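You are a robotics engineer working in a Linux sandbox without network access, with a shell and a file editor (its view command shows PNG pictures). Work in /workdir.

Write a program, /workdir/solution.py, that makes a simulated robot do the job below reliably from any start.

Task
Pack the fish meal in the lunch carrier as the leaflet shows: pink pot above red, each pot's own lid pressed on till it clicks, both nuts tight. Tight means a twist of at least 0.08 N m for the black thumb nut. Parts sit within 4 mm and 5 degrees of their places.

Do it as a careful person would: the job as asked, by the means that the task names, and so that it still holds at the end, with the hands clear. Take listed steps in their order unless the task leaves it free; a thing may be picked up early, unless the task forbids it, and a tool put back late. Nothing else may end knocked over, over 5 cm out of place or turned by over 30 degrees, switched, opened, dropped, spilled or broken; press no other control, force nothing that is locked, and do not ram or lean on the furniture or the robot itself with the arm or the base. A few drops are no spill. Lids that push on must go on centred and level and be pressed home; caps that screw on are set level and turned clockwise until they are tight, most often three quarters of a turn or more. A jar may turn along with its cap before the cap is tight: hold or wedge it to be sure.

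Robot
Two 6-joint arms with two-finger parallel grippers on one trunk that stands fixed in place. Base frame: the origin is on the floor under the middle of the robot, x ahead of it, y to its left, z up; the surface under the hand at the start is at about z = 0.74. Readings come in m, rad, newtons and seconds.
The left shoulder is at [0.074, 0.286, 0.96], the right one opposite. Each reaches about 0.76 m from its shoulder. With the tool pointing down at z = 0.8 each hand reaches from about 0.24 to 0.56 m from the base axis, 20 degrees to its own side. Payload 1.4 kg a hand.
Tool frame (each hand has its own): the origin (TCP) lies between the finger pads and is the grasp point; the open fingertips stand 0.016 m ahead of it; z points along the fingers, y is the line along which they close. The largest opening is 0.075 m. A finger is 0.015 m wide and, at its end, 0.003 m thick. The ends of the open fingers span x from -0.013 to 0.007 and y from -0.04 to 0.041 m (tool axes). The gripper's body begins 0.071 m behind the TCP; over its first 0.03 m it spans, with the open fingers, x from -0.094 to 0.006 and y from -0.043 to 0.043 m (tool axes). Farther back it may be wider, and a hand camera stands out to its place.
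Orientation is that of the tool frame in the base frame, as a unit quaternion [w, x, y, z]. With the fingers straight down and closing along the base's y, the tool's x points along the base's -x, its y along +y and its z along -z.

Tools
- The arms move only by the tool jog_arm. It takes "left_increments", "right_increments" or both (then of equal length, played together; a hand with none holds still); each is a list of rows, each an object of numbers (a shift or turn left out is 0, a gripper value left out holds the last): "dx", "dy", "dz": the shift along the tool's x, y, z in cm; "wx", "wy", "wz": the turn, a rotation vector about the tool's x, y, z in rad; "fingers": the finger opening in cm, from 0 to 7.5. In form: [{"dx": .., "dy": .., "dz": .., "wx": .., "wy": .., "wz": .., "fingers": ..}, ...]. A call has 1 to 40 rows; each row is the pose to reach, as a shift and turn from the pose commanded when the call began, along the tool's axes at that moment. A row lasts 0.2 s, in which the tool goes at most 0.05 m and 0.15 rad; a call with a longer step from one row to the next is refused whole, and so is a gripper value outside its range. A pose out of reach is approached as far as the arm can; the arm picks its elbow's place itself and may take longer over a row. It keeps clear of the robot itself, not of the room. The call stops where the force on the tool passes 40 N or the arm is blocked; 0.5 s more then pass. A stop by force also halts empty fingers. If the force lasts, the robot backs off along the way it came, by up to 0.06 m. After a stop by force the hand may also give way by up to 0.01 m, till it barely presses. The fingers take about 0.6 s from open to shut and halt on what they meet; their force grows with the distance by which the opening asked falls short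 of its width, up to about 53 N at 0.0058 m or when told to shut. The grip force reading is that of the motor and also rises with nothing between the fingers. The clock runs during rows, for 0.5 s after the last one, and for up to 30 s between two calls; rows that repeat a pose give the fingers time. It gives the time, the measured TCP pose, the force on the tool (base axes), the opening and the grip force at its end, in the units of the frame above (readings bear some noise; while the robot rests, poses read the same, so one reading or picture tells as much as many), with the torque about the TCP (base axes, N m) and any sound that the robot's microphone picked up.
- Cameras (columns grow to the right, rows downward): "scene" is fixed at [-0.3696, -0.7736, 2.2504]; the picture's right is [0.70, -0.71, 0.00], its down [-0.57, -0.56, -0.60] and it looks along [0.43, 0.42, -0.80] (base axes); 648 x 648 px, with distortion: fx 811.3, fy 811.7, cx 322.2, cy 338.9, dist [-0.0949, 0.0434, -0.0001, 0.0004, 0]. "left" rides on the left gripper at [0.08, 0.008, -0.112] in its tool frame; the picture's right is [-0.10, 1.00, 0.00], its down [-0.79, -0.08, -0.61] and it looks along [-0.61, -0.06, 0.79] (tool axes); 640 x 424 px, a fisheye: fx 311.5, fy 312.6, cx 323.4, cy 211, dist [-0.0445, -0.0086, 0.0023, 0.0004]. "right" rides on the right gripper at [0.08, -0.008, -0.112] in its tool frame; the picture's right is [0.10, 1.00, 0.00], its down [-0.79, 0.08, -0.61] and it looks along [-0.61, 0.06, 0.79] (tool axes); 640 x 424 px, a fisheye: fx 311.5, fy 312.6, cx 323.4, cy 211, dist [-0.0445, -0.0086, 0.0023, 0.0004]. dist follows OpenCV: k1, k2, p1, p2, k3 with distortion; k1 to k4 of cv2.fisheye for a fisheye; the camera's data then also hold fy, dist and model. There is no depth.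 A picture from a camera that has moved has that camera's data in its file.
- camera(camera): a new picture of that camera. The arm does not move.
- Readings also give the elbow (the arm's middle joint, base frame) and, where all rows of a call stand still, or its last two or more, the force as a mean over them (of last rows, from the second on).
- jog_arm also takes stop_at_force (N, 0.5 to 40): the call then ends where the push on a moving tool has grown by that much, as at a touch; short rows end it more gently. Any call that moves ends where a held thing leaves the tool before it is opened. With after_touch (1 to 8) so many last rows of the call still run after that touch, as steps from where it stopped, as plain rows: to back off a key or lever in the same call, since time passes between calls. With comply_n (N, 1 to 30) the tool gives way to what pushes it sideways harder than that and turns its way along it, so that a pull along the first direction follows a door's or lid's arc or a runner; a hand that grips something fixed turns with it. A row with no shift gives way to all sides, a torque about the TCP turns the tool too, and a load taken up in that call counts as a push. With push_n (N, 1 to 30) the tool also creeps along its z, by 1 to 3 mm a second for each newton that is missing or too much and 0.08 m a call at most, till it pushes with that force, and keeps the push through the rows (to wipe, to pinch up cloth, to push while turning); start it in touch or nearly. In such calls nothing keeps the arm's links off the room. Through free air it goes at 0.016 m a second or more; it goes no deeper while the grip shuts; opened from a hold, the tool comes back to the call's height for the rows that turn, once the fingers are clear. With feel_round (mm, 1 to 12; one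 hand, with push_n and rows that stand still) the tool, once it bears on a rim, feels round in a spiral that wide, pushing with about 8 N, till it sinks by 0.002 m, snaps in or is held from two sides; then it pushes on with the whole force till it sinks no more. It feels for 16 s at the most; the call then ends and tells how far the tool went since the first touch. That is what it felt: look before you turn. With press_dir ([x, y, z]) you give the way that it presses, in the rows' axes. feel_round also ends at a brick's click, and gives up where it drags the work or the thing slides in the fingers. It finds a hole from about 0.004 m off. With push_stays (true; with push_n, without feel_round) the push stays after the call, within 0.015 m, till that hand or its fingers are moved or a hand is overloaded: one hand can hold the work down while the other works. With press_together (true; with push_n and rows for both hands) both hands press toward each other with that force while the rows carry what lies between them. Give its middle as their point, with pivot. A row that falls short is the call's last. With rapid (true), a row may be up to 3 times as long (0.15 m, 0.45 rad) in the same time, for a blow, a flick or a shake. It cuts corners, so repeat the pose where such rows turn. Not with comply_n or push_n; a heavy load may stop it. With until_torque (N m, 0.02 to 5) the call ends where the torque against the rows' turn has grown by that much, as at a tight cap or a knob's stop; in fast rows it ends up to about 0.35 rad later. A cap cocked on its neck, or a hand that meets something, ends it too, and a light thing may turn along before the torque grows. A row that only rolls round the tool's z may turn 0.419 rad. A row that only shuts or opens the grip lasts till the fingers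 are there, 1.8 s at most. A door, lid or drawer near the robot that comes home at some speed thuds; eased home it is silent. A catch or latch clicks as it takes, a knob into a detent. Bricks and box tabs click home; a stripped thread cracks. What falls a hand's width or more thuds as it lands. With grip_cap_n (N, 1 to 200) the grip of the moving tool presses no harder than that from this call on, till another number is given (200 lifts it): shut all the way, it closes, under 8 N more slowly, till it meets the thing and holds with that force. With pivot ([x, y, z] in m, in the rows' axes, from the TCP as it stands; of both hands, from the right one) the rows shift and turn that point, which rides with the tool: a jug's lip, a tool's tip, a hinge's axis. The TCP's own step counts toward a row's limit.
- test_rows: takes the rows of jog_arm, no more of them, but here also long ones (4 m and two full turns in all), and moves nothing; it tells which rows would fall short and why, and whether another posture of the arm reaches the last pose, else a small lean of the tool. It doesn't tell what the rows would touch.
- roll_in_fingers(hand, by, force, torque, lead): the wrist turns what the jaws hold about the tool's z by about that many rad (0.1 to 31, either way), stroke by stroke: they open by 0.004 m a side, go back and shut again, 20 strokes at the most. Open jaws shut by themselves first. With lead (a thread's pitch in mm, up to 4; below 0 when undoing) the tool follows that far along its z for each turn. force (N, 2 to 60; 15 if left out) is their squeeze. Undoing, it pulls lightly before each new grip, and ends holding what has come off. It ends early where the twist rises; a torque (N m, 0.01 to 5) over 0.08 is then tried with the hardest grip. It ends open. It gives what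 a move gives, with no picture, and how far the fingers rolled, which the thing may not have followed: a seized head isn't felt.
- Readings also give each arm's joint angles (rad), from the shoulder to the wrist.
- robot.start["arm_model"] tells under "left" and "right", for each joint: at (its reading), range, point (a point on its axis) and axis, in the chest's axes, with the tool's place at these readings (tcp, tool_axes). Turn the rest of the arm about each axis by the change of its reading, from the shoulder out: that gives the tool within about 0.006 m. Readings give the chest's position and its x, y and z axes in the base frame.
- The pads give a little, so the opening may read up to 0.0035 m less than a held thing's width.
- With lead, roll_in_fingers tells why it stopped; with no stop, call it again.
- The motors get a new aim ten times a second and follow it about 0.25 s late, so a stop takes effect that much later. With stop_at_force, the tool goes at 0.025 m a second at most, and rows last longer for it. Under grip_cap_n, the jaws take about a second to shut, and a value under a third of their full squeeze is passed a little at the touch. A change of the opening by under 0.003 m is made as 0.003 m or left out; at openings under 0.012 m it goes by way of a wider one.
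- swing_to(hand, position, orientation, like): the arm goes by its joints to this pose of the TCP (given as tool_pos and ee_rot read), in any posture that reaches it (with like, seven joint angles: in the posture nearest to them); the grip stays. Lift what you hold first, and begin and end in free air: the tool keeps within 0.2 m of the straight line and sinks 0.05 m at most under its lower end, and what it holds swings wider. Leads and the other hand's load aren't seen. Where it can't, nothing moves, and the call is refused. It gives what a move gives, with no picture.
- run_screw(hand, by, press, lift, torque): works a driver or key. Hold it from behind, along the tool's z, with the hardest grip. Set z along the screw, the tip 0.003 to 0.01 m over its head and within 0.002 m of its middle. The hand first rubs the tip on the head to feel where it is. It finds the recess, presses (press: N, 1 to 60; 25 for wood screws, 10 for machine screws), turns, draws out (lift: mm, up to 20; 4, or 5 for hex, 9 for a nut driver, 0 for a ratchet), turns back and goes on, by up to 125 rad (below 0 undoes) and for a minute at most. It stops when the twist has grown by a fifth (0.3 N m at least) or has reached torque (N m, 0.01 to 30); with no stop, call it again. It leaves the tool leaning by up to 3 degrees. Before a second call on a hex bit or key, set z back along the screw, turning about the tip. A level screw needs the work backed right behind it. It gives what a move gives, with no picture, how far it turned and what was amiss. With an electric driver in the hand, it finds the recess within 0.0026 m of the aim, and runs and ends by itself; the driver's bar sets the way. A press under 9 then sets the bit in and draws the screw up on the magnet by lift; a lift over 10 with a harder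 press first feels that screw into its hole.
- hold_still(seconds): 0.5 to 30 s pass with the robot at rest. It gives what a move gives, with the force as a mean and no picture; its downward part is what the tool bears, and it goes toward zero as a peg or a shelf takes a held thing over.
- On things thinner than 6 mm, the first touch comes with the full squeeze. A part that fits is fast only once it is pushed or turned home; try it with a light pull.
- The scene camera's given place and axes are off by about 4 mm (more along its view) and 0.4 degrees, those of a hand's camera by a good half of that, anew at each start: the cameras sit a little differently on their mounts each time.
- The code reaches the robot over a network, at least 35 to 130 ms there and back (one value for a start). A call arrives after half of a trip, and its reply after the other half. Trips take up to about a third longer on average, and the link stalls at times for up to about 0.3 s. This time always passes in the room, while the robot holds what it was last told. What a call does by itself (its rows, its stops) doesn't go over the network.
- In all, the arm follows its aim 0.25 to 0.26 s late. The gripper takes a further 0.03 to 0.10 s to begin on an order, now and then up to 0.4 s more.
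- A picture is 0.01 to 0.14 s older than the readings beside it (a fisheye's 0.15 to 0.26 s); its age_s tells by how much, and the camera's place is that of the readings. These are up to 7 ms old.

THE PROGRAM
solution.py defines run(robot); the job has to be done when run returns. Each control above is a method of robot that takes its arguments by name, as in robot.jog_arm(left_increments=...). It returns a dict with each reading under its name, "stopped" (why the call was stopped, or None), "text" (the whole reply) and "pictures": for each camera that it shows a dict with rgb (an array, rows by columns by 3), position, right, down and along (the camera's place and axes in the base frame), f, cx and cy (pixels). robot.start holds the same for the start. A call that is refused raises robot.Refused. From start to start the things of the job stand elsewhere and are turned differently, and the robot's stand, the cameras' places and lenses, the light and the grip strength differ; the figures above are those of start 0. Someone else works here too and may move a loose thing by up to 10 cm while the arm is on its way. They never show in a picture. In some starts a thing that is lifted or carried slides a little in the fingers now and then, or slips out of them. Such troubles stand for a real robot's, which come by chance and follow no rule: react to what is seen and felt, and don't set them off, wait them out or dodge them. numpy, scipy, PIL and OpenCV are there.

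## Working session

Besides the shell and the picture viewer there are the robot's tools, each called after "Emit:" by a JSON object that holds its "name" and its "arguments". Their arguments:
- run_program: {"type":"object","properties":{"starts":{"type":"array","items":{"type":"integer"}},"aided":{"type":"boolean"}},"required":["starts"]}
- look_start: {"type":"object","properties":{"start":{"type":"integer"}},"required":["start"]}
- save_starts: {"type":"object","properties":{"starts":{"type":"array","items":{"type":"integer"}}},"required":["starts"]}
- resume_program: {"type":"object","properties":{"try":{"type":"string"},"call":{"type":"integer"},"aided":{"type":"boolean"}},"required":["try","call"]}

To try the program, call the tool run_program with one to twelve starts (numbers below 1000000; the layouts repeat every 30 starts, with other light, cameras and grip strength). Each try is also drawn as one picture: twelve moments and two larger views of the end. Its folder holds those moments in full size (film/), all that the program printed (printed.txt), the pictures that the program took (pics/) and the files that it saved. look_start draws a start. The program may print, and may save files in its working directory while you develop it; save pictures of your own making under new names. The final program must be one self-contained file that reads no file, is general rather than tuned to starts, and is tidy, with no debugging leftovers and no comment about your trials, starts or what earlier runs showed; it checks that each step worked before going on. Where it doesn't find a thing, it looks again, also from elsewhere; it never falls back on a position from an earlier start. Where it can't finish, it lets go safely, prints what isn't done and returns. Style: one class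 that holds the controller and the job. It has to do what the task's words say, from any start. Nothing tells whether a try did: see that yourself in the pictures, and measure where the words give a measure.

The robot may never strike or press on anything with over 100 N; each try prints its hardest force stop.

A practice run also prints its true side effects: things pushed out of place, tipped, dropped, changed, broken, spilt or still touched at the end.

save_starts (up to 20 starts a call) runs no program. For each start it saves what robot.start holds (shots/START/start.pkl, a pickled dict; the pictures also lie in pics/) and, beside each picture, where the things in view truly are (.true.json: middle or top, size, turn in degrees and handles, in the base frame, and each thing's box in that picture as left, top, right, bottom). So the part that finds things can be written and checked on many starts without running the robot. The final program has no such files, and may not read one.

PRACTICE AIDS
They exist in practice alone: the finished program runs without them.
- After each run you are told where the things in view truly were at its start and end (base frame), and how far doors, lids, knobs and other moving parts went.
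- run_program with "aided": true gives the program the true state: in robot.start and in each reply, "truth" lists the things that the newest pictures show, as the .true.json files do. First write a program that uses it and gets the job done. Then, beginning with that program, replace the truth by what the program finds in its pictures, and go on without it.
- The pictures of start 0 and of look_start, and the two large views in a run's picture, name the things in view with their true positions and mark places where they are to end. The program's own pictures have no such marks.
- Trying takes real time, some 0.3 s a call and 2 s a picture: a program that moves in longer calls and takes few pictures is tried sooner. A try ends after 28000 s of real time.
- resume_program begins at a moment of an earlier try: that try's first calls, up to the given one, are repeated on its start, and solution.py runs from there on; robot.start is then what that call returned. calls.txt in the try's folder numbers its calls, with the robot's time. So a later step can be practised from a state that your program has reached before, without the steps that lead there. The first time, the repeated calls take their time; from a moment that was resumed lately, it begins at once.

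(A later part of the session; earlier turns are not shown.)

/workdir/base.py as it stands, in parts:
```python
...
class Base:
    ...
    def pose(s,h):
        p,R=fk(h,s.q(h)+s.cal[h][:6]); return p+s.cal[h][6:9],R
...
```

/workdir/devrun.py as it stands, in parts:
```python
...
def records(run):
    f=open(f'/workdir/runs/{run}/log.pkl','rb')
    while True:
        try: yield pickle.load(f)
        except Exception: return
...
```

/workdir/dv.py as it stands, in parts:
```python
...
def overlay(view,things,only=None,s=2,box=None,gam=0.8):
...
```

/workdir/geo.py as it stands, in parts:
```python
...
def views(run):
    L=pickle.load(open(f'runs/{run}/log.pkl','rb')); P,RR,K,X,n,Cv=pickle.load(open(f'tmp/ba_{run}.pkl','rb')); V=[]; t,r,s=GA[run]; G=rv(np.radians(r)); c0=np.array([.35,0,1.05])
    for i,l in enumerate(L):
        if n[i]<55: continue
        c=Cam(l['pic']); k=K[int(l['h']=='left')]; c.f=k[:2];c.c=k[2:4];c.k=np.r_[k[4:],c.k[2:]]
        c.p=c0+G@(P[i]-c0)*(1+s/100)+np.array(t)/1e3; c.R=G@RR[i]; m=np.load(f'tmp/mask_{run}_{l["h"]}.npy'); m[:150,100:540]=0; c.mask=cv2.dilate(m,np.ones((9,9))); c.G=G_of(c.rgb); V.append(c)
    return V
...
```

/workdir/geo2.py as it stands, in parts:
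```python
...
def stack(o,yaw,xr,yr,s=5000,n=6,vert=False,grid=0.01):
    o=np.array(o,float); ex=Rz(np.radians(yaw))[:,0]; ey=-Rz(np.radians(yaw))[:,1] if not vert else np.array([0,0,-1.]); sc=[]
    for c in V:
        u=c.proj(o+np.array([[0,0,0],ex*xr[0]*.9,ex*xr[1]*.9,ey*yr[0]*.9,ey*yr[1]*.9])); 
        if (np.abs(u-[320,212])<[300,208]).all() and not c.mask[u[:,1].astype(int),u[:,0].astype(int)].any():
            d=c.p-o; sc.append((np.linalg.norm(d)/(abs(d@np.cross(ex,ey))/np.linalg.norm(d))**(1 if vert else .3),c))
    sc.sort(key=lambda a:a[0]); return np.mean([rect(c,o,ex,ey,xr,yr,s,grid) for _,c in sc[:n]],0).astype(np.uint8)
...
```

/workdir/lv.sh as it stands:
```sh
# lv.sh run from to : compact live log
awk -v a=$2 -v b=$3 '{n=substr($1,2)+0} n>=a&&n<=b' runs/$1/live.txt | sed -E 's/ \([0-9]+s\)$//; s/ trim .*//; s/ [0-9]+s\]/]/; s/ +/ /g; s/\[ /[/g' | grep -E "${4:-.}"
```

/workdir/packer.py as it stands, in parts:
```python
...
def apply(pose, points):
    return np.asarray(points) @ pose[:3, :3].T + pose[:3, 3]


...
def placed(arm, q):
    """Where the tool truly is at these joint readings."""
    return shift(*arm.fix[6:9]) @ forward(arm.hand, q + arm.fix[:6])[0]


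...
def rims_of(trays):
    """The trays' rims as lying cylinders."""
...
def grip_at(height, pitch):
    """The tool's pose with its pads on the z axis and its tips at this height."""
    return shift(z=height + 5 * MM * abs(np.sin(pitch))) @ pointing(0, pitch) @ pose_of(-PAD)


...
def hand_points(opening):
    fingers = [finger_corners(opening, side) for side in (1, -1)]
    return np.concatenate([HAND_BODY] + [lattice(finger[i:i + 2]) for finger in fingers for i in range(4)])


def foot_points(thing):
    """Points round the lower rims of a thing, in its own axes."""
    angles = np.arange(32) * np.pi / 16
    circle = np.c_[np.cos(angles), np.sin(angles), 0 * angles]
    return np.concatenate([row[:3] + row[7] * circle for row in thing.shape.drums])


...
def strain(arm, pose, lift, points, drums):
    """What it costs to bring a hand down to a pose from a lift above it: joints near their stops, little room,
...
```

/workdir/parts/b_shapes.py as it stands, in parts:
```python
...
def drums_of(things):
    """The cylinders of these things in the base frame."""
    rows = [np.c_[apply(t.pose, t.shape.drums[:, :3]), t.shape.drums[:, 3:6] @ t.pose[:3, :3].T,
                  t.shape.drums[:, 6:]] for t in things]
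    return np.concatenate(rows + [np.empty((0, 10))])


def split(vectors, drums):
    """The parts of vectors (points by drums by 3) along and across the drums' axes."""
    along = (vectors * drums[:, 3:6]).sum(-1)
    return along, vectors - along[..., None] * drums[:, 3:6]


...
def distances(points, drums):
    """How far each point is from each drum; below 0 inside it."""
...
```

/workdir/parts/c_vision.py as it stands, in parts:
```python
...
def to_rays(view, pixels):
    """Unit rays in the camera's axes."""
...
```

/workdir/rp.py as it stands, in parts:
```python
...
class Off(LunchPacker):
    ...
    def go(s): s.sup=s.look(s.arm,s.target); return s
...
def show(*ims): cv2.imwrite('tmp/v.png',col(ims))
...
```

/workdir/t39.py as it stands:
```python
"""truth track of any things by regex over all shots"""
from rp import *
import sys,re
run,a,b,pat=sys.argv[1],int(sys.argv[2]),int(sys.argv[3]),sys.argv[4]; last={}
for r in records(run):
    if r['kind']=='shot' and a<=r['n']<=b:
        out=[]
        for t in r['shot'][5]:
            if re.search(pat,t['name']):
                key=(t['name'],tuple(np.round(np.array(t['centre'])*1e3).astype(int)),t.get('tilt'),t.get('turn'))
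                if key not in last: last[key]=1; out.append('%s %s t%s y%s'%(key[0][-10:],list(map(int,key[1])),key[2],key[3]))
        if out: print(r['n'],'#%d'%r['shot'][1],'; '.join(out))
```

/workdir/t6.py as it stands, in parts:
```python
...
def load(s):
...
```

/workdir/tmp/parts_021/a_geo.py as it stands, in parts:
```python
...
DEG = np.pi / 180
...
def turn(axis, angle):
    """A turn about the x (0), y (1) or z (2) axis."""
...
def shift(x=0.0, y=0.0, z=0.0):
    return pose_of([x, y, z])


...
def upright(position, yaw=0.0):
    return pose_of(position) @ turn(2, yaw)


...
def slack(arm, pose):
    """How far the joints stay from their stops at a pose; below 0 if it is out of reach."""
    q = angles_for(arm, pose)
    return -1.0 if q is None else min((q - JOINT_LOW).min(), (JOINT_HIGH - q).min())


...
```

View /workdir/tmp/v.png

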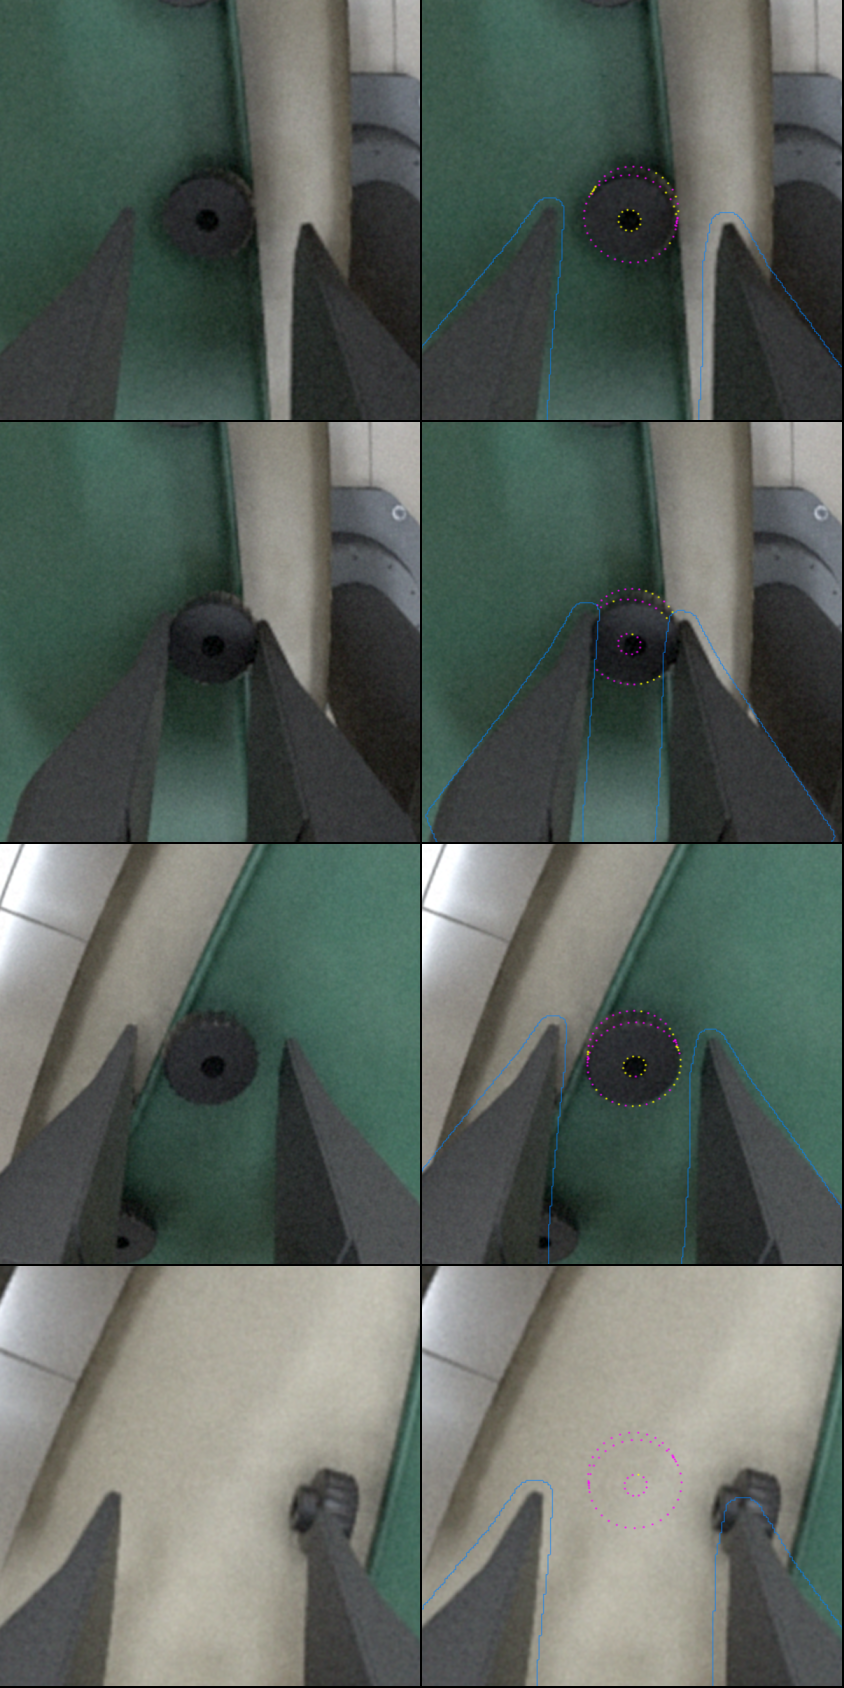

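```bash
cd /workdir; sh lv.sh 022_start39 1130 1260 'STEP|plan|look|Trying|While|grip' | cut -c1-200;  python3 t39.py 022_start39 0 1400 'nut' | cut -c1-250; echo; sh lv.sh 022_start32 280 345 'STEP|plan|look|Trying|While|grip|steer|home' | cut -c1-200; sh lv.sh 022_start32 600 760 'STEP|plan|look|Trying|While|grip' | cut -c1-200; python3 t39.py 022_start32 0 800 'yellow lid|green pot' | cut -c1-200 | head -30
```

```text
[1132] look r #273 frame sup 0.29 moved [0.1 -0.5 0.9] -0.4 z 744.5 tilt 1.0 | held 0.29 [0.1 -0.1 -0.1] [0.2 -0.1 0. ] tilt 0.7 miss [1. 1.3 -0.9] side 2.2 || T [8.8 -3.7 5. ] tilt 0 rel [1.7 -0.3 -1
[1140] look r #275 handle sup 0.30 moved [-0.8 -0.3 1.6] -0.1 z 913.0 tilt 0.5 || T [9.6 -5.2 6.5] tilt 0
[1140] STEP 20 fit_part nut black real 2355
[1141] plan black nut right [214. -154.] cost 10.9 pitch 33 hd 110 -> 113
[1142] plan black nut right [214. -154.] FETCH cost 5.7 pitch 9 hd -0 -> 30
[1143] plan black nut right [214. -154.] FETCH cost 5.7 pitch 9 hd -0 -> 30
[1146] look r #277 black nut sup 0.02 moved [1.1 -0.4 -0. ] 0.0 z 742.7 tilt 1.5 || T [6.1 -1.9 3.2] tilt 0
[1146] Trying again: the black nut is not where it was
[1192] plan black nut right [218. -167.] None
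[1199] plan black nut right [218. -167.] FETCH cost 5.9 pitch 9 hd 0 -> 40
[1206] plan black nut right [218. -167.] FETCH cost 5.9 pitch 9 hd 0 -> 40
[1209] look r #286 black nut sup 0.01 moved [0.5 -0.7 -0.5] 0.0 z 744.9 tilt 0.2 || T [9.2 -16.1 5.4] tilt 0
[1209] Trying again: the black nut is not where it was
[1230] plan black nut right [214. -158.] None
[1231] plan black nut right [214. -158.] FETCH cost 6.3 pitch 3 hd -0 -> 30
[1232] plan black nut right [214. -158.] FETCH cost 6.3 pitch 3 hd -0 -> 30
[1235] look r #295 black nut sup 0.02 moved [2.7 0.4 -0.3] -0.0 z 739.9 tilt 0.4 || T [8. -5.4 0.4] tilt 0
[1235] Trying again: the black nut is not where it was
[1256] plan black nut right [215. -158.] None
[1257] plan black nut right [215. -158.] FETCH cost 6.3 pitch 3 hd -0 -> 30
[1258] plan black nut right [215. -158.] FETCH cost 6.3 pitch 3 hd -0 -> 30
8 #1  thumb nut [209, -152, 747] t0 yNone;  thumb nut [543, -144, 751] t0 yNone

[281] steer 5 calls True [-0. 0.9 -4.1] [-0. -0.1 0.1] F [-0.4 -0.7 -0.3]
[283] look l #59 cup tier sup 0.37 moved [-0.9 0.4 0.4] -0.1 z 796.9 tilt 0.8 || T [6.8 3.6 2.9] tilt 0
[283] STEP 5 fit_part pot yellow real 605
[285] plan yellow pot right [767. -256.] None
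[285] plan yellow pot right [767. -256.] FETCH None
[286] plan yellow pot right [767. -256.] FETCH cost 2.4 pitch 51 hd 0 -> -30
[287] plan green pot right [616. -237.] FETCH cost 0.2 pitch 21 hd 50 -> -30
[290] look r #61 green pot sup 0.53 moved [0.8 0.2 2.9] 0.0 z 746.0 tilt 0.7 || T [7.3 0.7 2. ] tilt 0
[293] home 3 calls [-0.8 -0. -1.8] [-0.1 0.3 -0. ]
[294] look r #62 green pot sup 0.45 moved [-0.2 -1. 1.1] 0.0 z 747.2 tilt 0.5 || T [7.1 -0.2 3.2] tilt 0
[298] steer 4 calls True [0.8 0.2 4.3] [0.2 -0.4 0.2] F [-4.9 0.1 -0.4]
[305] home 7 calls [-3.9 0.3 -6.4] [-0. 0.7 -0.2]
[305] Trying again: the fingers don't get down round the green pot
[308] plan yellow pot right [767. -256.] None
[308] plan yellow pot right [767. -256.] FETCH None
[309] plan yellow pot right [767. -256.] FETCH cost 2.4 pitch 51 hd 0 -> -30
[310] plan green pot right [616. -238.] FETCH cost 0.5 pitch 27 hd -40 -> -30
[313] look r #63 green pot sup 0.58 moved [0.4 1.2 -0.9] -0.0 z 746.3 tilt 0.4 || T [7.6 1.1 2.3] tilt 0
[315] home 2 calls [0.5 -0.5 -0.1] [0.3 -0. -0. ]
[316] look r #64 green pot sup 0.51 moved [-0.3 0.3 0.5] 0.0 z 746.8 tilt 0.3 || T [7.3 1.4 2.8] tilt 0
[320] steer 4 calls True [0.4 1.1 2.5] [-0.2 -0.1 0. ] F [-1.6 0.3 0.9]
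[321] home 1 calls [-0.5 0.1 0.8] [-0.1 -0. 0. ]
[322] look r #65 green pot sup 0.45 moved [-0.4 -1. -0.5] 0.0 z 746.3 tilt 0.3 || T [6.8 0.4 2.3] tilt 0
[323] grip 46.7 force 11.9
[325] look r #66 - sup 0.52 | held 0.52 [-0. -0.7 -1.5] [0.3 0. -0.1] tilt 0.7
[327] look r #67 - sup 0.49 | held 0.49 [-0.6 0.1 0.7] [-0.1 -0.1 0. ] tilt 0.3
[330] home 3 calls [1.1 0.1 1.1] [-0. -0.1 0.1]
[335] steer 5 calls True [3.9 -1.3 10. ] [-0.4 -0.9 -0. ] F [-0.7 0.6 3.3]
[342] steer 5 calls True [0.1 -1.2 -4.3] [0.1 0.1 -0.1] F [-0.8 1. -0.6]
[343] look r #68 green pot sup 0.44 moved [-0.6 -1.6 2.7] -0.1 z 742.7 tilt 0.3 || T [6.4 -0.9 2.7] tilt 0
[344] plan yellow pot right [767. -256.] cost 7.3 pitch 51 hd 0 -> 43
[345] plan yellow pot right [767. -256.] FETCH cost 7.0 pitch 51 hd 0 -> -50
[608] look r #134 red pot sup 0.42 moved [0.4 0.5 -0.9] 0.2 z 798.8 tilt 0.2 | held 0.41 [0. -0. -0.2] [0.1 -0.3 -0. ] tilt 0.2 miss [1.1 0.2 0.2] side 1.1 || T [6. 2.1 0.8] tilt 0 rel [1.1 0.2 0.2] h
[616] look r #136 red lid sup 0.52 moved [0.4 -0.7 0.6] -0.2 z 826.6 tilt 0.3 || T [7.2 1.7 2.6] tilt 0
[616] STEP 8 press_lid red lid real 1232
[618] grip 0.0 force 42.1
[620] look r #138 red lid sup 0.45 moved [1.3 -0. 0.3] 0.5 z 826.5 tilt 0.2 || T [6.9 1.9 2.5] tilt 0
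[635] STEP 9 fit_part lid yellow real 1260
[636] plan yellow lid right [486. -382.] cost 3.1 pitch 27 hd -80 -> 43
[639] look r #140 yellow lid sup 0.00 moved [0. 0. 0.] 0.0 z 745.4 tilt 0.3 || T [5.8 1.1 1.4] tilt 0
[639] Trying again: the yellow lid is not where it was
[661] plan yellow lid right [486. -382.] cost 3.0 pitch 27 hd -80 -> 43
[664] look r #149 yellow lid sup 0.00 moved [0. 0. 0.] 0.0 z 745.4 tilt 0.1 || T [6. 1.2 1.4] tilt 0
[664] Trying again: the yellow lid is not where it was
[686] plan yellow lid right [486. -382.] cost 3.1 pitch 27 hd -80 -> 43
[689] look r #158 yellow lid sup 0.00 moved [0. 0. 0.] 0.0 z 745.1 tilt 0.2 || T [6.5 1.3 1.1] tilt 0
[689] Trying again: the yellow lid is not where it was
[711] plan yellow lid right [487. -382.] cost 3.1 pitch 27 hd -80 -> 43
[714] look r #167 yellow lid sup 0.00 moved [0. 0. 0.] 0.0 z 744.6 tilt 0.1 || T [6.6 1.3 0.6] tilt 0
[714] Trying again: the yellow lid is not where it was
[736] plan yellow lid right [486. -382.] cost 3.1 pitch 27 hd -80 -> 43
[739] look r #176 yellow lid sup 0.00 moved [0. 0. 0.] 0.0 z 744.9 tilt 0.1 || T [6.1 1.3 0.9] tilt 0
[739] Trying again: the yellow lid is not where it was
```

```bash
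cd /workdir; python3 - <<'E'
from rp import *
R=[]
for run,k in (('022_start32',140),('022_start39',277)):
    o=Off(run,k).go(); v=o.views[0]
    im=overlay(v,[o.target],None,1.5)
    print(o.arm.aim[:3,3],v.pose[:3,3],o.target.pose[:3,3])
    R.append(im)
show(*R)
E
sh lv.sh 022_start32 294 306; python3 - <<'E'
from rp import *
for r in records('022_start32'):
    if r['kind']=='call' and 294<=r['n']<=306 and r['control']=='jog_arm':
        q,sent,aim,trim,l,w=r['arms']['right']; print(r['n'],np.round(np.array(r['reply']['right_tool_pos'])*1e3,1),np.round(aim[:3,3]*1e3,1),np.round(q/DEG,1),np.round(trim*1e3),r['reply']['right_ft_force'])
E
```

```text
[ 0.48 -0.38  0.81] [ 0.46 -0.26  0.87] [ 0.49 -0.38  0.75]
[ 0.21 -0.15  0.82] [ 0.12 -0.16  0.92] [ 0.22 -0.15  0.74]
[294] look r #62 green pot sup 0.45 moved [-0.2 -1. 1.1] 0.0 z 747.2 tilt 0.5 || T [7.1 -0.2 3.2] tilt 0
[298] steer 4 calls True [0.8 0.2 4.3] [0.2 -0.4 0.2] F [-4.9 0.1 -0.4]
[305] home 7 calls [-3.9 0.3 -6.4] [-0. 0.7 -0.2]
[305] Trying again: the fingers don't get down round the green pot
295 [ 609.  -242.2  796.9] [ 613.3 -241.1  797.7] [  4.3  67.9  40.6  55.9  73.6 -46.4] [ -1. -10.   5.  -2.  -2.  -1.] [2.1, -0.1, 0.0]
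296 [ 610.9 -242.8  796.5] [ 613.3 -241.4  792.2] [  4.2  68.   40.6  55.5  73.7 -46.4] [ -1. -10.   6.  -3.  -3.  -1.] [2.8, 0.1, -0.3]
297 [ 607.7 -242.8  787.3] [ 613.2 -241.6  786.7] [  4.3  67.9  42.8  53.9  73.6 -46.3] [ -1. -12.   9.  -0.  -5.  -2.] [0.2, 0.2, 0.6]
298 [ 609.6 -242.8  784.7] [ 613.2 -241.9  781.3] [  4.1  68.   43.2  52.9  73.2 -46.7] [-2. -9.  3.  1. -7. -4.] [-4.9, 0.1, -0.4]
299 [ 609.9 -241.7  784.9] [ 613.2 -241.9  781.3] [  4.3  68.2  42.7  53.2  73.4 -46.7] [-1. -6. -4.  8. -4. -1.] [6.0, 0.8, -0.3]
300 [ 606.5 -244.5  779.2] [ 613.2 -241.9  781.3] [  4.   68.5  43.5  53.   73.3 -46.7] [-2. -3.  1.  4. -3.  1.] [0.3, 0.3, -0.3]
301 [ 612.1 -243.8  785.4] [ 613.2 -241.9  781.3] [  4.   68.6  42.   53.3  73.2 -46.7] [-1. -2. -2.  1. -2.  3.] [-5.6, -0.8, 0.9]
302 [ 607.4 -244.2  778.5] [ 613.2 -241.9  781.3] [  4.   68.7  43.1  53.   73.3 -46.4] [ 1. -3.  9. -4.  1.  6.] [-6.8, 0.5, 0.6]
303 [ 608.  -242.6  779. ] [ 613.2 -241.9  781.3] [  4.2  68.7  43.1  52.9  73.4 -46.3] [ 3. -5.  9. -6.  2.  5.] [1.6, -0.4, -0.8]
304 [ 611.7 -242.3  784.2] [ 613.2 -241.9  781.3] [  4.2  68.8  41.8  53.4  73.5 -46.2] [ 3. -7.  9. -7.  3.  3.] [-2.5, -0.4, 0.1]
305 [ 604.9 -242.7  773.9] [ 613.2 -241.9  781.3] [  4.2  68.5  44.5  52.1  73.5 -46.2] [  2.  -9.  24. -13.   2.  -0.] [2.0, -0.1, 0.0]
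```

View /workdir/tmp/v.png

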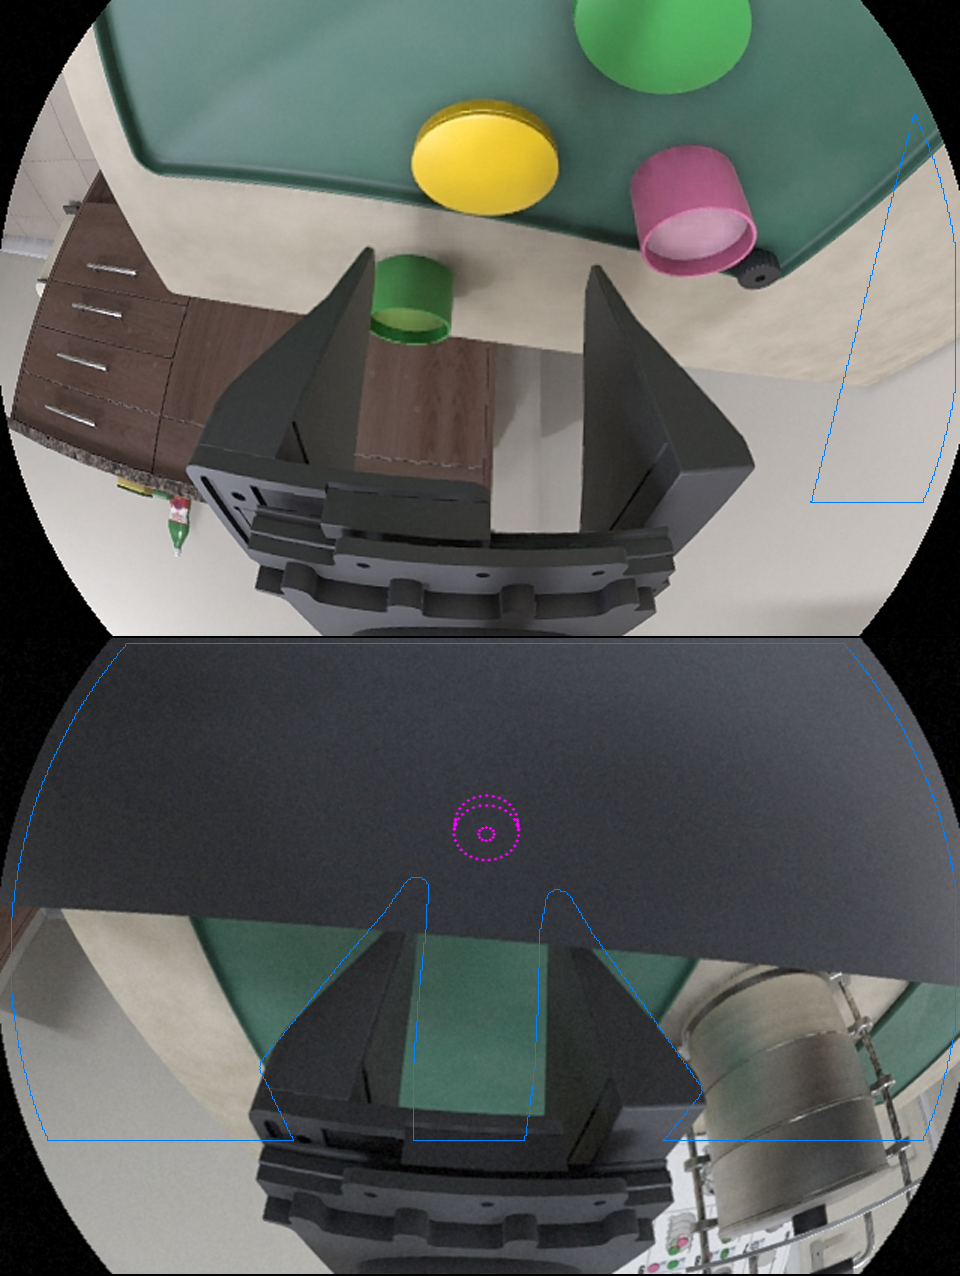

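```bash
cd /workdir; grep -h -B3 -A1 "left the\|leaves" runs/0*/live.txt | grep -v "home\|steer" | cut -c1-260; grep -l "left the" runs/0*/live.txt; python3 - <<'E'
from rp import *
for run,n in (('022_start13',1058),('022_start4',997)):
    for r in records(run):
        if r['kind']=='call' and n-2<=r['n']<=n and r['control']=='jog_arm':
            h=[k for k in r['args'] if k.endswith('increments')][0].split('_')[0]
            print(run,r['n'],round(r['t'],1),h,np.round(np.array(r['reply'][h+'_tool_pos'])*1e3),r['args'][h+'_increments'][0],r['extra'])
E
```

```text
[1002 868s]   look r #269 yellow pot sup 0.67 moved [ 0.2 -1.2  0.1] 0.0 z 744.5 tilt 0.6 (2s)
[1003 871s]   grip 46.9 force 11.7
[1005 872s]   look r #270 - sup 0.67 | held 0.67 [ 0.   1.6 -0.2] [ 0.  0. -0.] tilt 1.1 (2s)
[1006 874s]  * jog_arm stopped in row 5 (right hand): the held thing left the tool; the commanded pose is now the measured one ['stopped in row 5 (right hand): the held thing left the tool; the commanded pose is now the measured one']
[1006 874s] Trying again: stopped in row 5 (right hand): the held thing left the tool; the commanded pose is now the measured one
[1028 912s]  plan yellow pot right [501. -71.]  cost 0.5 pitch 27 hd 40 -> 46
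--
[1923 2331s]   grip 24.8 force 14.0
[1930 2343s]   grip 25.2 force 8.7
[1937 2356s]   grip 25.2 force 8.5
[1940 2363s]  * jog_arm stopped in row 3 (left hand): the held thing left the tool; the commanded pose is now the measured one ['stopped in row 3 (left hand): the held thing left the tool; the commanded pose is now the measured one']
[1940 2363s] Trying again: stopped in row 3 (left hand): the held thing left the tool; the commanded pose is now the measured one
[1940 2363s] HALT
--
[1054 1056s]   look r #263 handle sup 0.44 moved [-0.1  0.4  0. ] 0.0 z 743.9 tilt 1.3 || T [-2.9 -5.7  0.4] tilt 0 (2s)
[1055 1058s]   grip 13.0 force 60.3
[1057 1059s]   look r #264 - sup 0.40 | held 0.40 [ 0.1  0.1 -0.1] [ 0.3 -0.1 -0.1] tilt 1.3 (3s)
[1058 1062s]  * jog_arm stopped in row 11 (right hand): the held thing left the tool; the commanded pose is now the measured one ['heard: thud', 'stopped in row 11 (right hand): the held thing left the tool; the commanded pose is now the measured one']
[1058 1062s] Trying again: stopped in row 11 (right hand): the held thing left the tool; the commanded pose is now the measured one
[1102 1146s]  plan handle right [342.   4.]  cost 1.7 pitch -5 hd 133 -> 133
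--
[993 978s]   look l #233 cover sup 0.65 moved [-0.4 -1.   0.4] -0.0 z 743.6 tilt 0.1 || T [-3.1  5.7  0.1] tilt 0 (2s)
[994 980s]   grip 23.1 force 21.0
[996 982s]   look l #234 - sup 0.67 | held 0.67 [-0.1  1.4  0. ] [ 0.  -0.1 -0.1] tilt 0.3 (3s)
[997 984s]  * jog_arm stopped in row 4 (left hand): the held thing left the tool; the commanded pose is now the measured one ['stopped in row 4 (left hand): the held thing left the tool; the commanded pose is now the measured one']
[997 984s] Trying again: stopped in row 4 (left hand): the held thing left the tool; the commanded pose is now the measured one
[1019 1020s]  plan cover left [408. 255.]  cost 0.1 pitch 15 hd 20 -> -46
runs/019_start9/live.txt
runs/021_start0/live.txt
runs/022_start13/live.txt
runs/022_start4/live.txt
022_start13 1056 1059.2 right [ 268. -180.  800.] 4 []
022_start13 1058 1061.9 right [ 314. -104.  955.] 19 ['heard: thud', 'stopped in row 11 (right hand): the held thing left the tool; the commanded pose is now the measured one']
022_start4 995 981.7 left [408. 246. 785.] 4 []
022_start4 997 983.5 left [411. 239. 824.] 21 ['stopped in row 4 (left hand): the held thing left the tool; the commanded pose is now the measured one']
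```

View /workdir/start0/pics/000_scene.png

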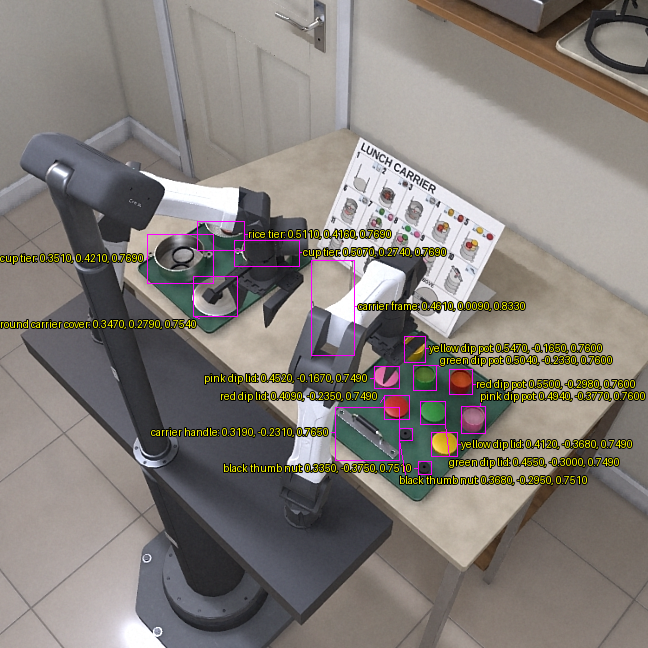

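```bash
cd /workdir; python3 - <<'E'
from rp import *
o=Off('022_start39',277).go(); v=o.views[0]
for px in ((200,(925-636)/1.5),(323,(935-636)/1.5),(450,(950-636)/1.5)):
    d=to_rays(v,np.array([px],float))[0]@v.pose[:3,:3].T; e=v.pose[:3,3]
    print(np.round(e,3),[np.round(e+d*(z-e[2])/d[2],3) for z in (.9,.893,.88,.86)])
o=Off('022_start13',264,True); a=o.arm; h=a.held
R=[r for r in records('022_start13') if r['kind']=='call' and r['n']==1058][0]
q=R['arms']['right'][0]; T=placed(a,q); P=apply(T@a.grasp,foot_points(h))
print('min dist to things',distances(P,drums_of([t for t in o.things if t is not h])).min(), o.stack[0].pose[:3,3], (T@a.grasp)[:3,3])
print(R['reply']['right_ft_force'],R['reply']['right_gripper_width'],R['reply']['right_grasp_force'])
print(o.arms['left'].aim[:3,3])
E
python3 t39.py 022_start13 1040 1200 'handle' | cut -c1-200;  sh lv.sh 022_start13 1040 1058 | cut -c1-200; sh lv.sh 022_start13 1058 1300 'plan|look|Try' | cut -c1-200
```

```text
[ 0.12 -0.16  0.92] [array([ 0.13, -0.17,  0.9 ]), array([ 0.14, -0.17,  0.89]), array([ 0.15, -0.18,  0.88]), array([ 0.17, -0.19,  0.86])]
[ 0.12 -0.16  0.92] [array([ 0.13, -0.16,  0.9 ]), array([ 0.14, -0.16,  0.89]), array([ 0.15, -0.16,  0.88]), array([ 0.17, -0.16,  0.86])]
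[ 0.12 -0.16  0.92] [array([ 0.13, -0.15,  0.9 ]), array([ 0.14, -0.14,  0.89]), array([ 0.15, -0.14,  0.88]), array([ 0.17, -0.12,  0.86])]
min dist to things 0.022234357105514545 [0.34 0.   0.74] [ 0.32 -0.11  0.92]
[-2.0, -1.9, -0.4] 0.0 46.0
[0.28 0.27 0.98]
1045 #261 ier handle [277, -180, 765] t0 yNone
1057 #264 ier handle [275, -181, 782] t0 yNone
1065 #265 ier handle [421, -125, 755] t102 yNone
[1042] plan handle right [274. -186.] cost 1.3 pitch -5 hd 89 -> 133
[1045] look r #261 handle sup 0.40 moved [-0.5 0.5 -0.6] 0.1 z 743.9 tilt 1.2 || T [-3.1 -5.4 0.4] tilt 0
[1047] home 2 calls [0.2 0. 0.7] [0. 0.1 -0.2]
[1048] look r #262 handle sup 0.44 moved [0.4 -0.6 -0. ] -0.1 z 743.9 tilt 1.3 || T [-2.8 -6.1 0.4] tilt 0
[1051] steer 3 calls True [-0.3 -0.9 0.1] [0. -0.1 0.3] F [0. -0.1 -1.3]
[1053] home 2 calls [0.4 -0.3 -0.4] [-0.2 0.3 -0.1]
[1054] look r #263 handle sup 0.44 moved [-0.1 0.4 0. ] 0.0 z 743.9 tilt 1.3 || T [-2.9 -5.7 0.4] tilt 0
[1055] grip 13.0 force 60.3
[1057] look r #264 - sup 0.40 | held 0.40 [0.1 0.1 -0.1] [0.3 -0.1 -0.1] tilt 1.3
[1058] * jog_arm stopped in row 11 (right hand): the held thing left the tool; the commanded pose is now the measured one ['heard: thud', 'stopped in row 11 (right hand): the held thing left the tool;
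[1058] Trying again: stopped in row 11 (right hand): the held thing left the tool; the commanded pose is now the measured one
[1058] Trying again: stopped in row 11 (right hand): the held thing left the tool; the commanded pose is now the measured one
[1102] plan handle right [342. 4.] cost 1.7 pitch -5 hd 133 -> 133
[1106] look r #281 handle sup 0.06 moved [-2.4 -3.7 -1.1] 1.4 z 909.8 tilt 0.2 || T [-81.2 125.5 176.3] tilt 102
[1106] Trying again: the handle is not where it was
[1150] plan handle right [343. 7.] cost 1.7 pitch -5 hd 134 -> 134
[1154] look r #299 handle sup 0.06 moved [-2.5 -2.9 -3.3] 2.6 z 905.6 tilt 0.6 || T [-80.7 129. 172.1] tilt 102
[1154] Trying again: the handle is not where it was
[1198] plan handle right [343. 7.] cost 1.7 pitch -5 hd 134 -> 134
[1202] look r #317 handle sup 0.06 moved [-3.9 -3.2 1.3] 1.5 z 906.1 tilt 1.2 || T [-82.4 128.4 172.6] tilt 102
[1202] Trying again: the handle is not where it was
[1246] plan handle right [343. 7.] cost 1.7 pitch -5 hd 134 -> 134
[1250] look r #335 handle sup 0.07 moved [-9.2 -3.2 1.7] 0.9 z 906.7 tilt 0.5 || T [-87.2 128.8 173.2] tilt 102
[1250] Trying again: the handle is not where it was
[1294] plan handle right [343. 6.] cost 1.7 pitch -5 hd 134 -> 134
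[1298] look r #353 handle sup 0.07 moved [0.4 -5.5 0.4] 3.0 z 905.0 tilt 0.9 || T [-77.9 125.9 171.5] tilt 102
[1298] Trying again: the handle is not where it was
```

```bash
cd /workdir; python3 - <<'E'
import json,cv2,numpy as np
im=cv2.imread('start0/pics/000_scene.png'); c=json.load(open('start0/pics/000_scene.json')); print(c)
a=cv2.resize(im[480:648,260:428],None,fx=4,fy=4,interpolation=cv2.INTER_CUBIC); b=cv2.resize(im[250:418,0:168],None,fx=4,fy=4,interpolation=cv2.INTER_CUBIC)
cv2.imwrite('tmp/v.png',np.hstack([a,b]))
E
```

```text
{'position': [-0.3696, -0.7736, 2.2504], 'right': [0.7013, -0.7129, 0.0], 'down': [-0.5702, -0.5608, -0.6003], 'along': [0.428, 0.421, -0.7998], 'f': 811.3, 'cx': 322.2, 'cy': 338.9, 'fy': 811.7, 'dist': [-0.0949, 0.0434, -0.0001, 0.0004, 0], 'model': 'radial', 'age_s': 0.027}
```

View /workdir/tmp/v.png

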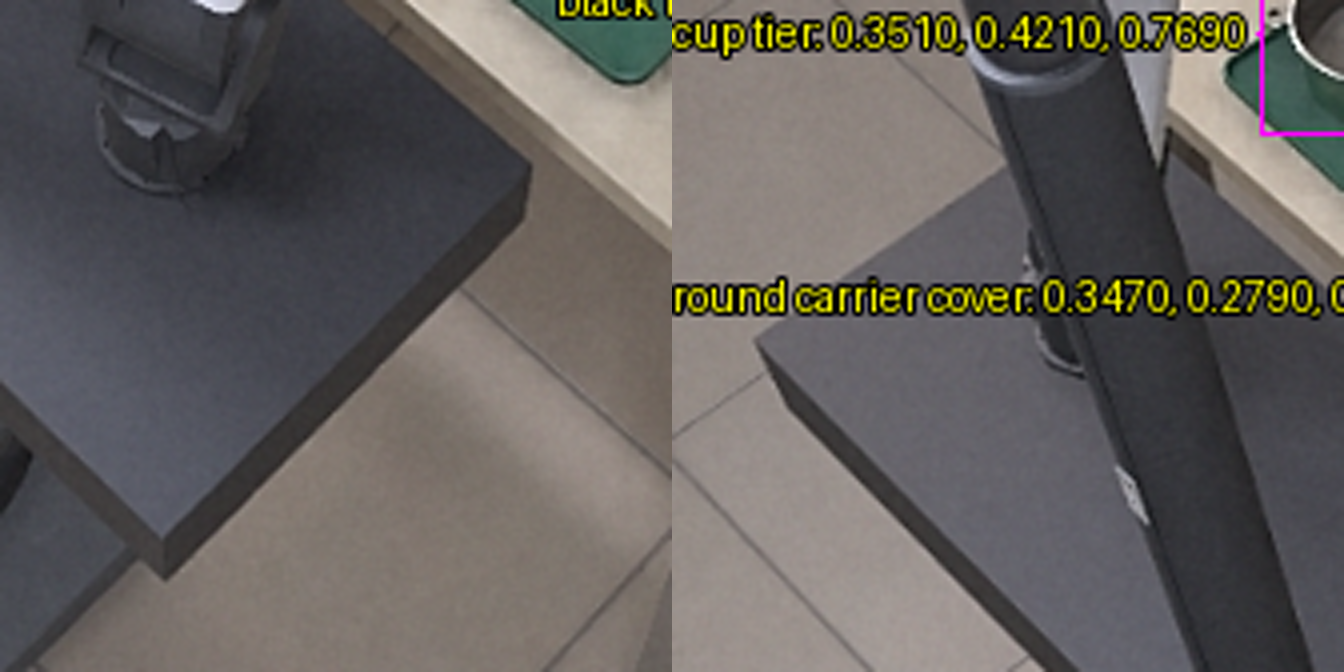

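```bash
cd /workdir; python3 - <<'E'
import json,cv2,numpy as np
c=json.load(open('start0/pics/000_scene.json')); K=np.array([[c['f'],0,c['cx']],[0,c['fy'],c['cy']],[0,0,1]]); R=np.array([c['right'],c['down'],c['along']]); e=np.array(c['position'])
for z in (.86,.88,.893,.9):
    out=[]
    for px in ((392,521.5),(300.8,614.5),(20.8,335)):
        u=cv2.undistortPoints(np.array([[px]],float),K,np.array(c['dist']))[0,0]; d=np.r_[u,1]@R; out.append(np.round(e+d*(z-e[2])/d[2],3)[:2])
    print(z,out)
from rp import *
o=Off('022_start39',277); a=o.arm; nut=o.target
here=upright(nut.pose[:3,3],0); drums=np.r_[drums_of([t for t in o.things if t is not nut]),rims_of(o.trays)]
pts=hand_points(.042); print(nut.pose[:3,3],a.fix[6:9])
for p in (-15,-9,-3,3,9,21,33):
    row=[]
    for hd in range(-90,151,15):
        T=here@turn(2,hd*DEG)@grip_at(.003,p*DEG); cam=apply(T,a.mount[:3,3]); top=shift(z=.052)@T; cam2=apply(top,a.mount[:3,3])
        s=strain(a,T,.04,pts,drums); row.append('%4.1f/%4.2f/%3d'%(s,min(slack(a,T),slack(a,shift(z=.04)@T)),cam[0]*1e3) if s<np.inf else '  - /%4.2f/%3d'%(max(min(slack(a,T),slack(a,shift(z=.04)@T)),0),cam[0]*1e3))
    print(p,' '.join(row[3:]))
E
sed -n 1,164p parts/a_geo.py | grep -n "def slack" -A14
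```

```text
0.86 [array([ 0.165, -0.428]), array([-0.074, -0.431]), array([-0.079,  0.434])]
0.88 [array([ 0.157, -0.433]), array([-0.079, -0.436]), array([-0.083,  0.417])]
0.893 [array([ 0.152, -0.436]), array([-0.081, -0.44 ]), array([-0.085,  0.405])]
0.9 [array([ 0.15 , -0.438]), array([-0.083, -0.441]), array([-0.087,  0.399])]
[ 0.21 -0.15  0.74] [-0.   -0.    0.01]
-15   - /0.57/178   - /0.67/173   - /0.76/171  7.3/0.75/171   - /0.71/175   - /0.69/181   - /0.68/189   - /0.69/199   - /0.72/210   - /0.76/222   - /0.75/232   - /0.65/242   - /0.55/249   - /0.43/254
-9   - /0.53/168   - /0.61/160   - /0.68/157  9.1/0.74/157   - /0.78/161   - /0.80/168   - /0.79/179   - /0.80/192   - /0.78/207   - /0.73/222   - /0.67/236   - /0.59/249   - /0.51/260   - /0.42/267
-3   - /0.49/158   - /0.55/148   - /0.60/143  7.9/0.65/143   - /0.68/147   - /0.70/156   - /0.70/169   - /0.70/185   - /0.67/203   - /0.64/222   - /0.59/240   - /0.54/256   - /0.48/270   - /0.42/279
3   - /0.47/148   - /0.50/137   - /0.53/130  6.5/0.56/129   - /0.58/134   - /0.59/145   - /0.59/160   - /0.59/178   - /0.57/199   - /0.55/222   - /0.53/243   - /0.50/263   - /0.46/279   - /0.43/291
9   - /0.46/140   - /0.47/126   - /0.47/118  8.0/0.47/117   - /0.48/122   - /0.48/134   - /0.48/151   - /0.48/172   - /0.48/196   - /0.47/222   - /0.47/246   - /0.46/269   - /0.46/288   - /0.35/301
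21   - /0.33/125   - /0.42/108   - /0.37/ 98   - /0.32/ 96   - /0.28/102   - /0.26/115   - /0.26/136   - /0.27/161   - /0.29/191   - /0.33/222   - /0.38/252   - /0.43/280   - /0.42/303   - /0.15/320
33   - /0.11/113   - /0.41/ 94   - /0.30/ 82   - /0.20/ 79   - /0.11/ 86   - /0.06/101   - /0.04/124   - /0.06/153   - /0.12/187   - /0.22/222   - /0.33/256   - /0.44/288   - /0.20/314   - /0.00/334
155:def slack(arm, pose):
156-    """How far the joints stay from their stops at a pose; below 0 if it is out of reach."""
157-    q = angles_for(arm, pose)
158-    return -1.0 if q is None else min((q - JOINT_LOW).min(), (JOINT_HIGH - q).min())
159-
160-
161-def camera_mount(hand):
162-    axes = Rotation.from_euler("ZYX", [90 + 5.6 * SIDE[hand], 0, -37.73], degrees=True).as_matrix()
163-    return pose_of([0.0795, 0.0078 * SIDE[hand], -0.1114], axes)
164-
```

```bash
cd /workdir; grep -E "look . #[0-9]+ .* sup 0\.(0|1|2[0-5])" runs/02[12]_*/live.txt | sed -E 's/runs\///; s/\/live.txt:/ /; s/ moved.*\|\| / /; s/ +/ /g; s/ \([0-9]+s\)//; s/ [0-9]+s\]/]/' | cut -c1-130 | grep -v "start13.*handle\|start32.*yellow lid\|start39.*nut sup 0.0"
```

```text
021_start0 [656] look r #149 green pot sup 0.01 T [-59.2 54.1 0. ] tilt 0
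021_start0 [1522] look r #332 black nut sup 0.23 T [-1. -6.5 1. ] tilt 0
021_start0 [1556] look r #343 black nut sup 0.23 T [-0.4 -6.3 0.5] tilt 0
021_start0 [1589] look r #354 black nut sup 0.25 T [-1.4 -6.4 1.2] tilt 0
021_start12 [629] look r #149 green pot sup 0.02 T [-40.1 -43. 1.3] tilt 0
021_start12 [1089] look r #264 black nut sup 0.07 T [-17. -2.2 -0.2] tilt 0
021_start12 [1139] look r #275 black nut sup 0.03 T [-13.5 -5.2 0. ] tilt 0
021_start12 [1182] look r #286 black nut sup 0.04 T [-16.4 -0.5 -1.1] tilt 0
021_start2 [724] look r #158 green pot sup 0.08 T [ -4.6 -68.9 2.6] tilt 0
021_start2 [732] look r #159 green pot sup 0.09 T [ -0.7 -71.6 3.2] tilt 0
021_start3 [1218] look r #287 black nut sup 0.24 T [-12.9 -0.8 1.2] tilt 0
021_start3 [1255] look r #298 black nut sup 0.23 T [-11.8 0.5 1.1] tilt 0
021_start3 [1291] look r #309 black nut sup 0.22 T [-11.8 -0. 1.3] tilt 0
022_start10 [576] look r #129 yellow lid sup 0.00 T [ 34.7 -84.3 1.4] tilt 0
022_start10 [1216] look r #285 - sup 0.23 | held 0.23 [ 1.5 -1.3 2.5] [-1.4 -1. 0.7] tilt 1.0
022_start10 [1219] look r #286 - sup 0.25 | held 0.25 [-0.1 -0.3 0.3] [ 0.2 -0. -0.1] tilt 0.2
022_start32 [350] look r #69 red pot sup 0.06 T [ 36.2 -16.4 4.6] tilt 0
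022_start5 [541] look l #127 cup tier sup 0.06 T [ 5.4 -55. -5.9] tilt 0
022_start5 [1138] look r #268 black nut sup 0.17 T [-14.5 -3.1 3.9] tilt 7
022_start5 [1141] look r #269 - sup 0.17 | held 0.17 [0.3 0.7 0.7] [0.1 1.4 0. ] tilt 8.4
022_start5 [1144] look r #270 - sup 0.18 | held 0.18 [-0.6 1.3 -0.4] [ 0.2 -1. 0. ] tilt 1.5
022_start5 [1159] look r #271 black nut sup 0.22 T [-12.9 -2.7 3.6] tilt 7
022_start5 [1229] look r #286 black nut sup 0.04 T [-47. -6.6 -0.6] tilt 90
022_start5 [1635] look r #381 black nut sup 0.08 T [ 89.2 -111. 3.5] tilt 0
022_start5 [1683] look r #399 black nut sup 0.08 T [ 89.3 -111.5 4.6] tilt 0
022_start5 [1731] look r #417 black nut sup 0.08 T [ 90.8 -112.3 3. ] tilt 0
022_start5 [1779] look r #435 black nut sup 0.09 T [ 92.7 -113. 8.1] tilt 0
022_start6 [585] look l #135 cup tier sup 0.07 T [ 10.3 -57.5 1.8] tilt 0
022_start7 [386] look r #83 red pot sup 0.04 T [46.1 35.2 1.4] tilt 0
022_start7 [1532] look r #342 black nut sup 0.23 T [-2.7 0.4 1.5] tilt 0
```

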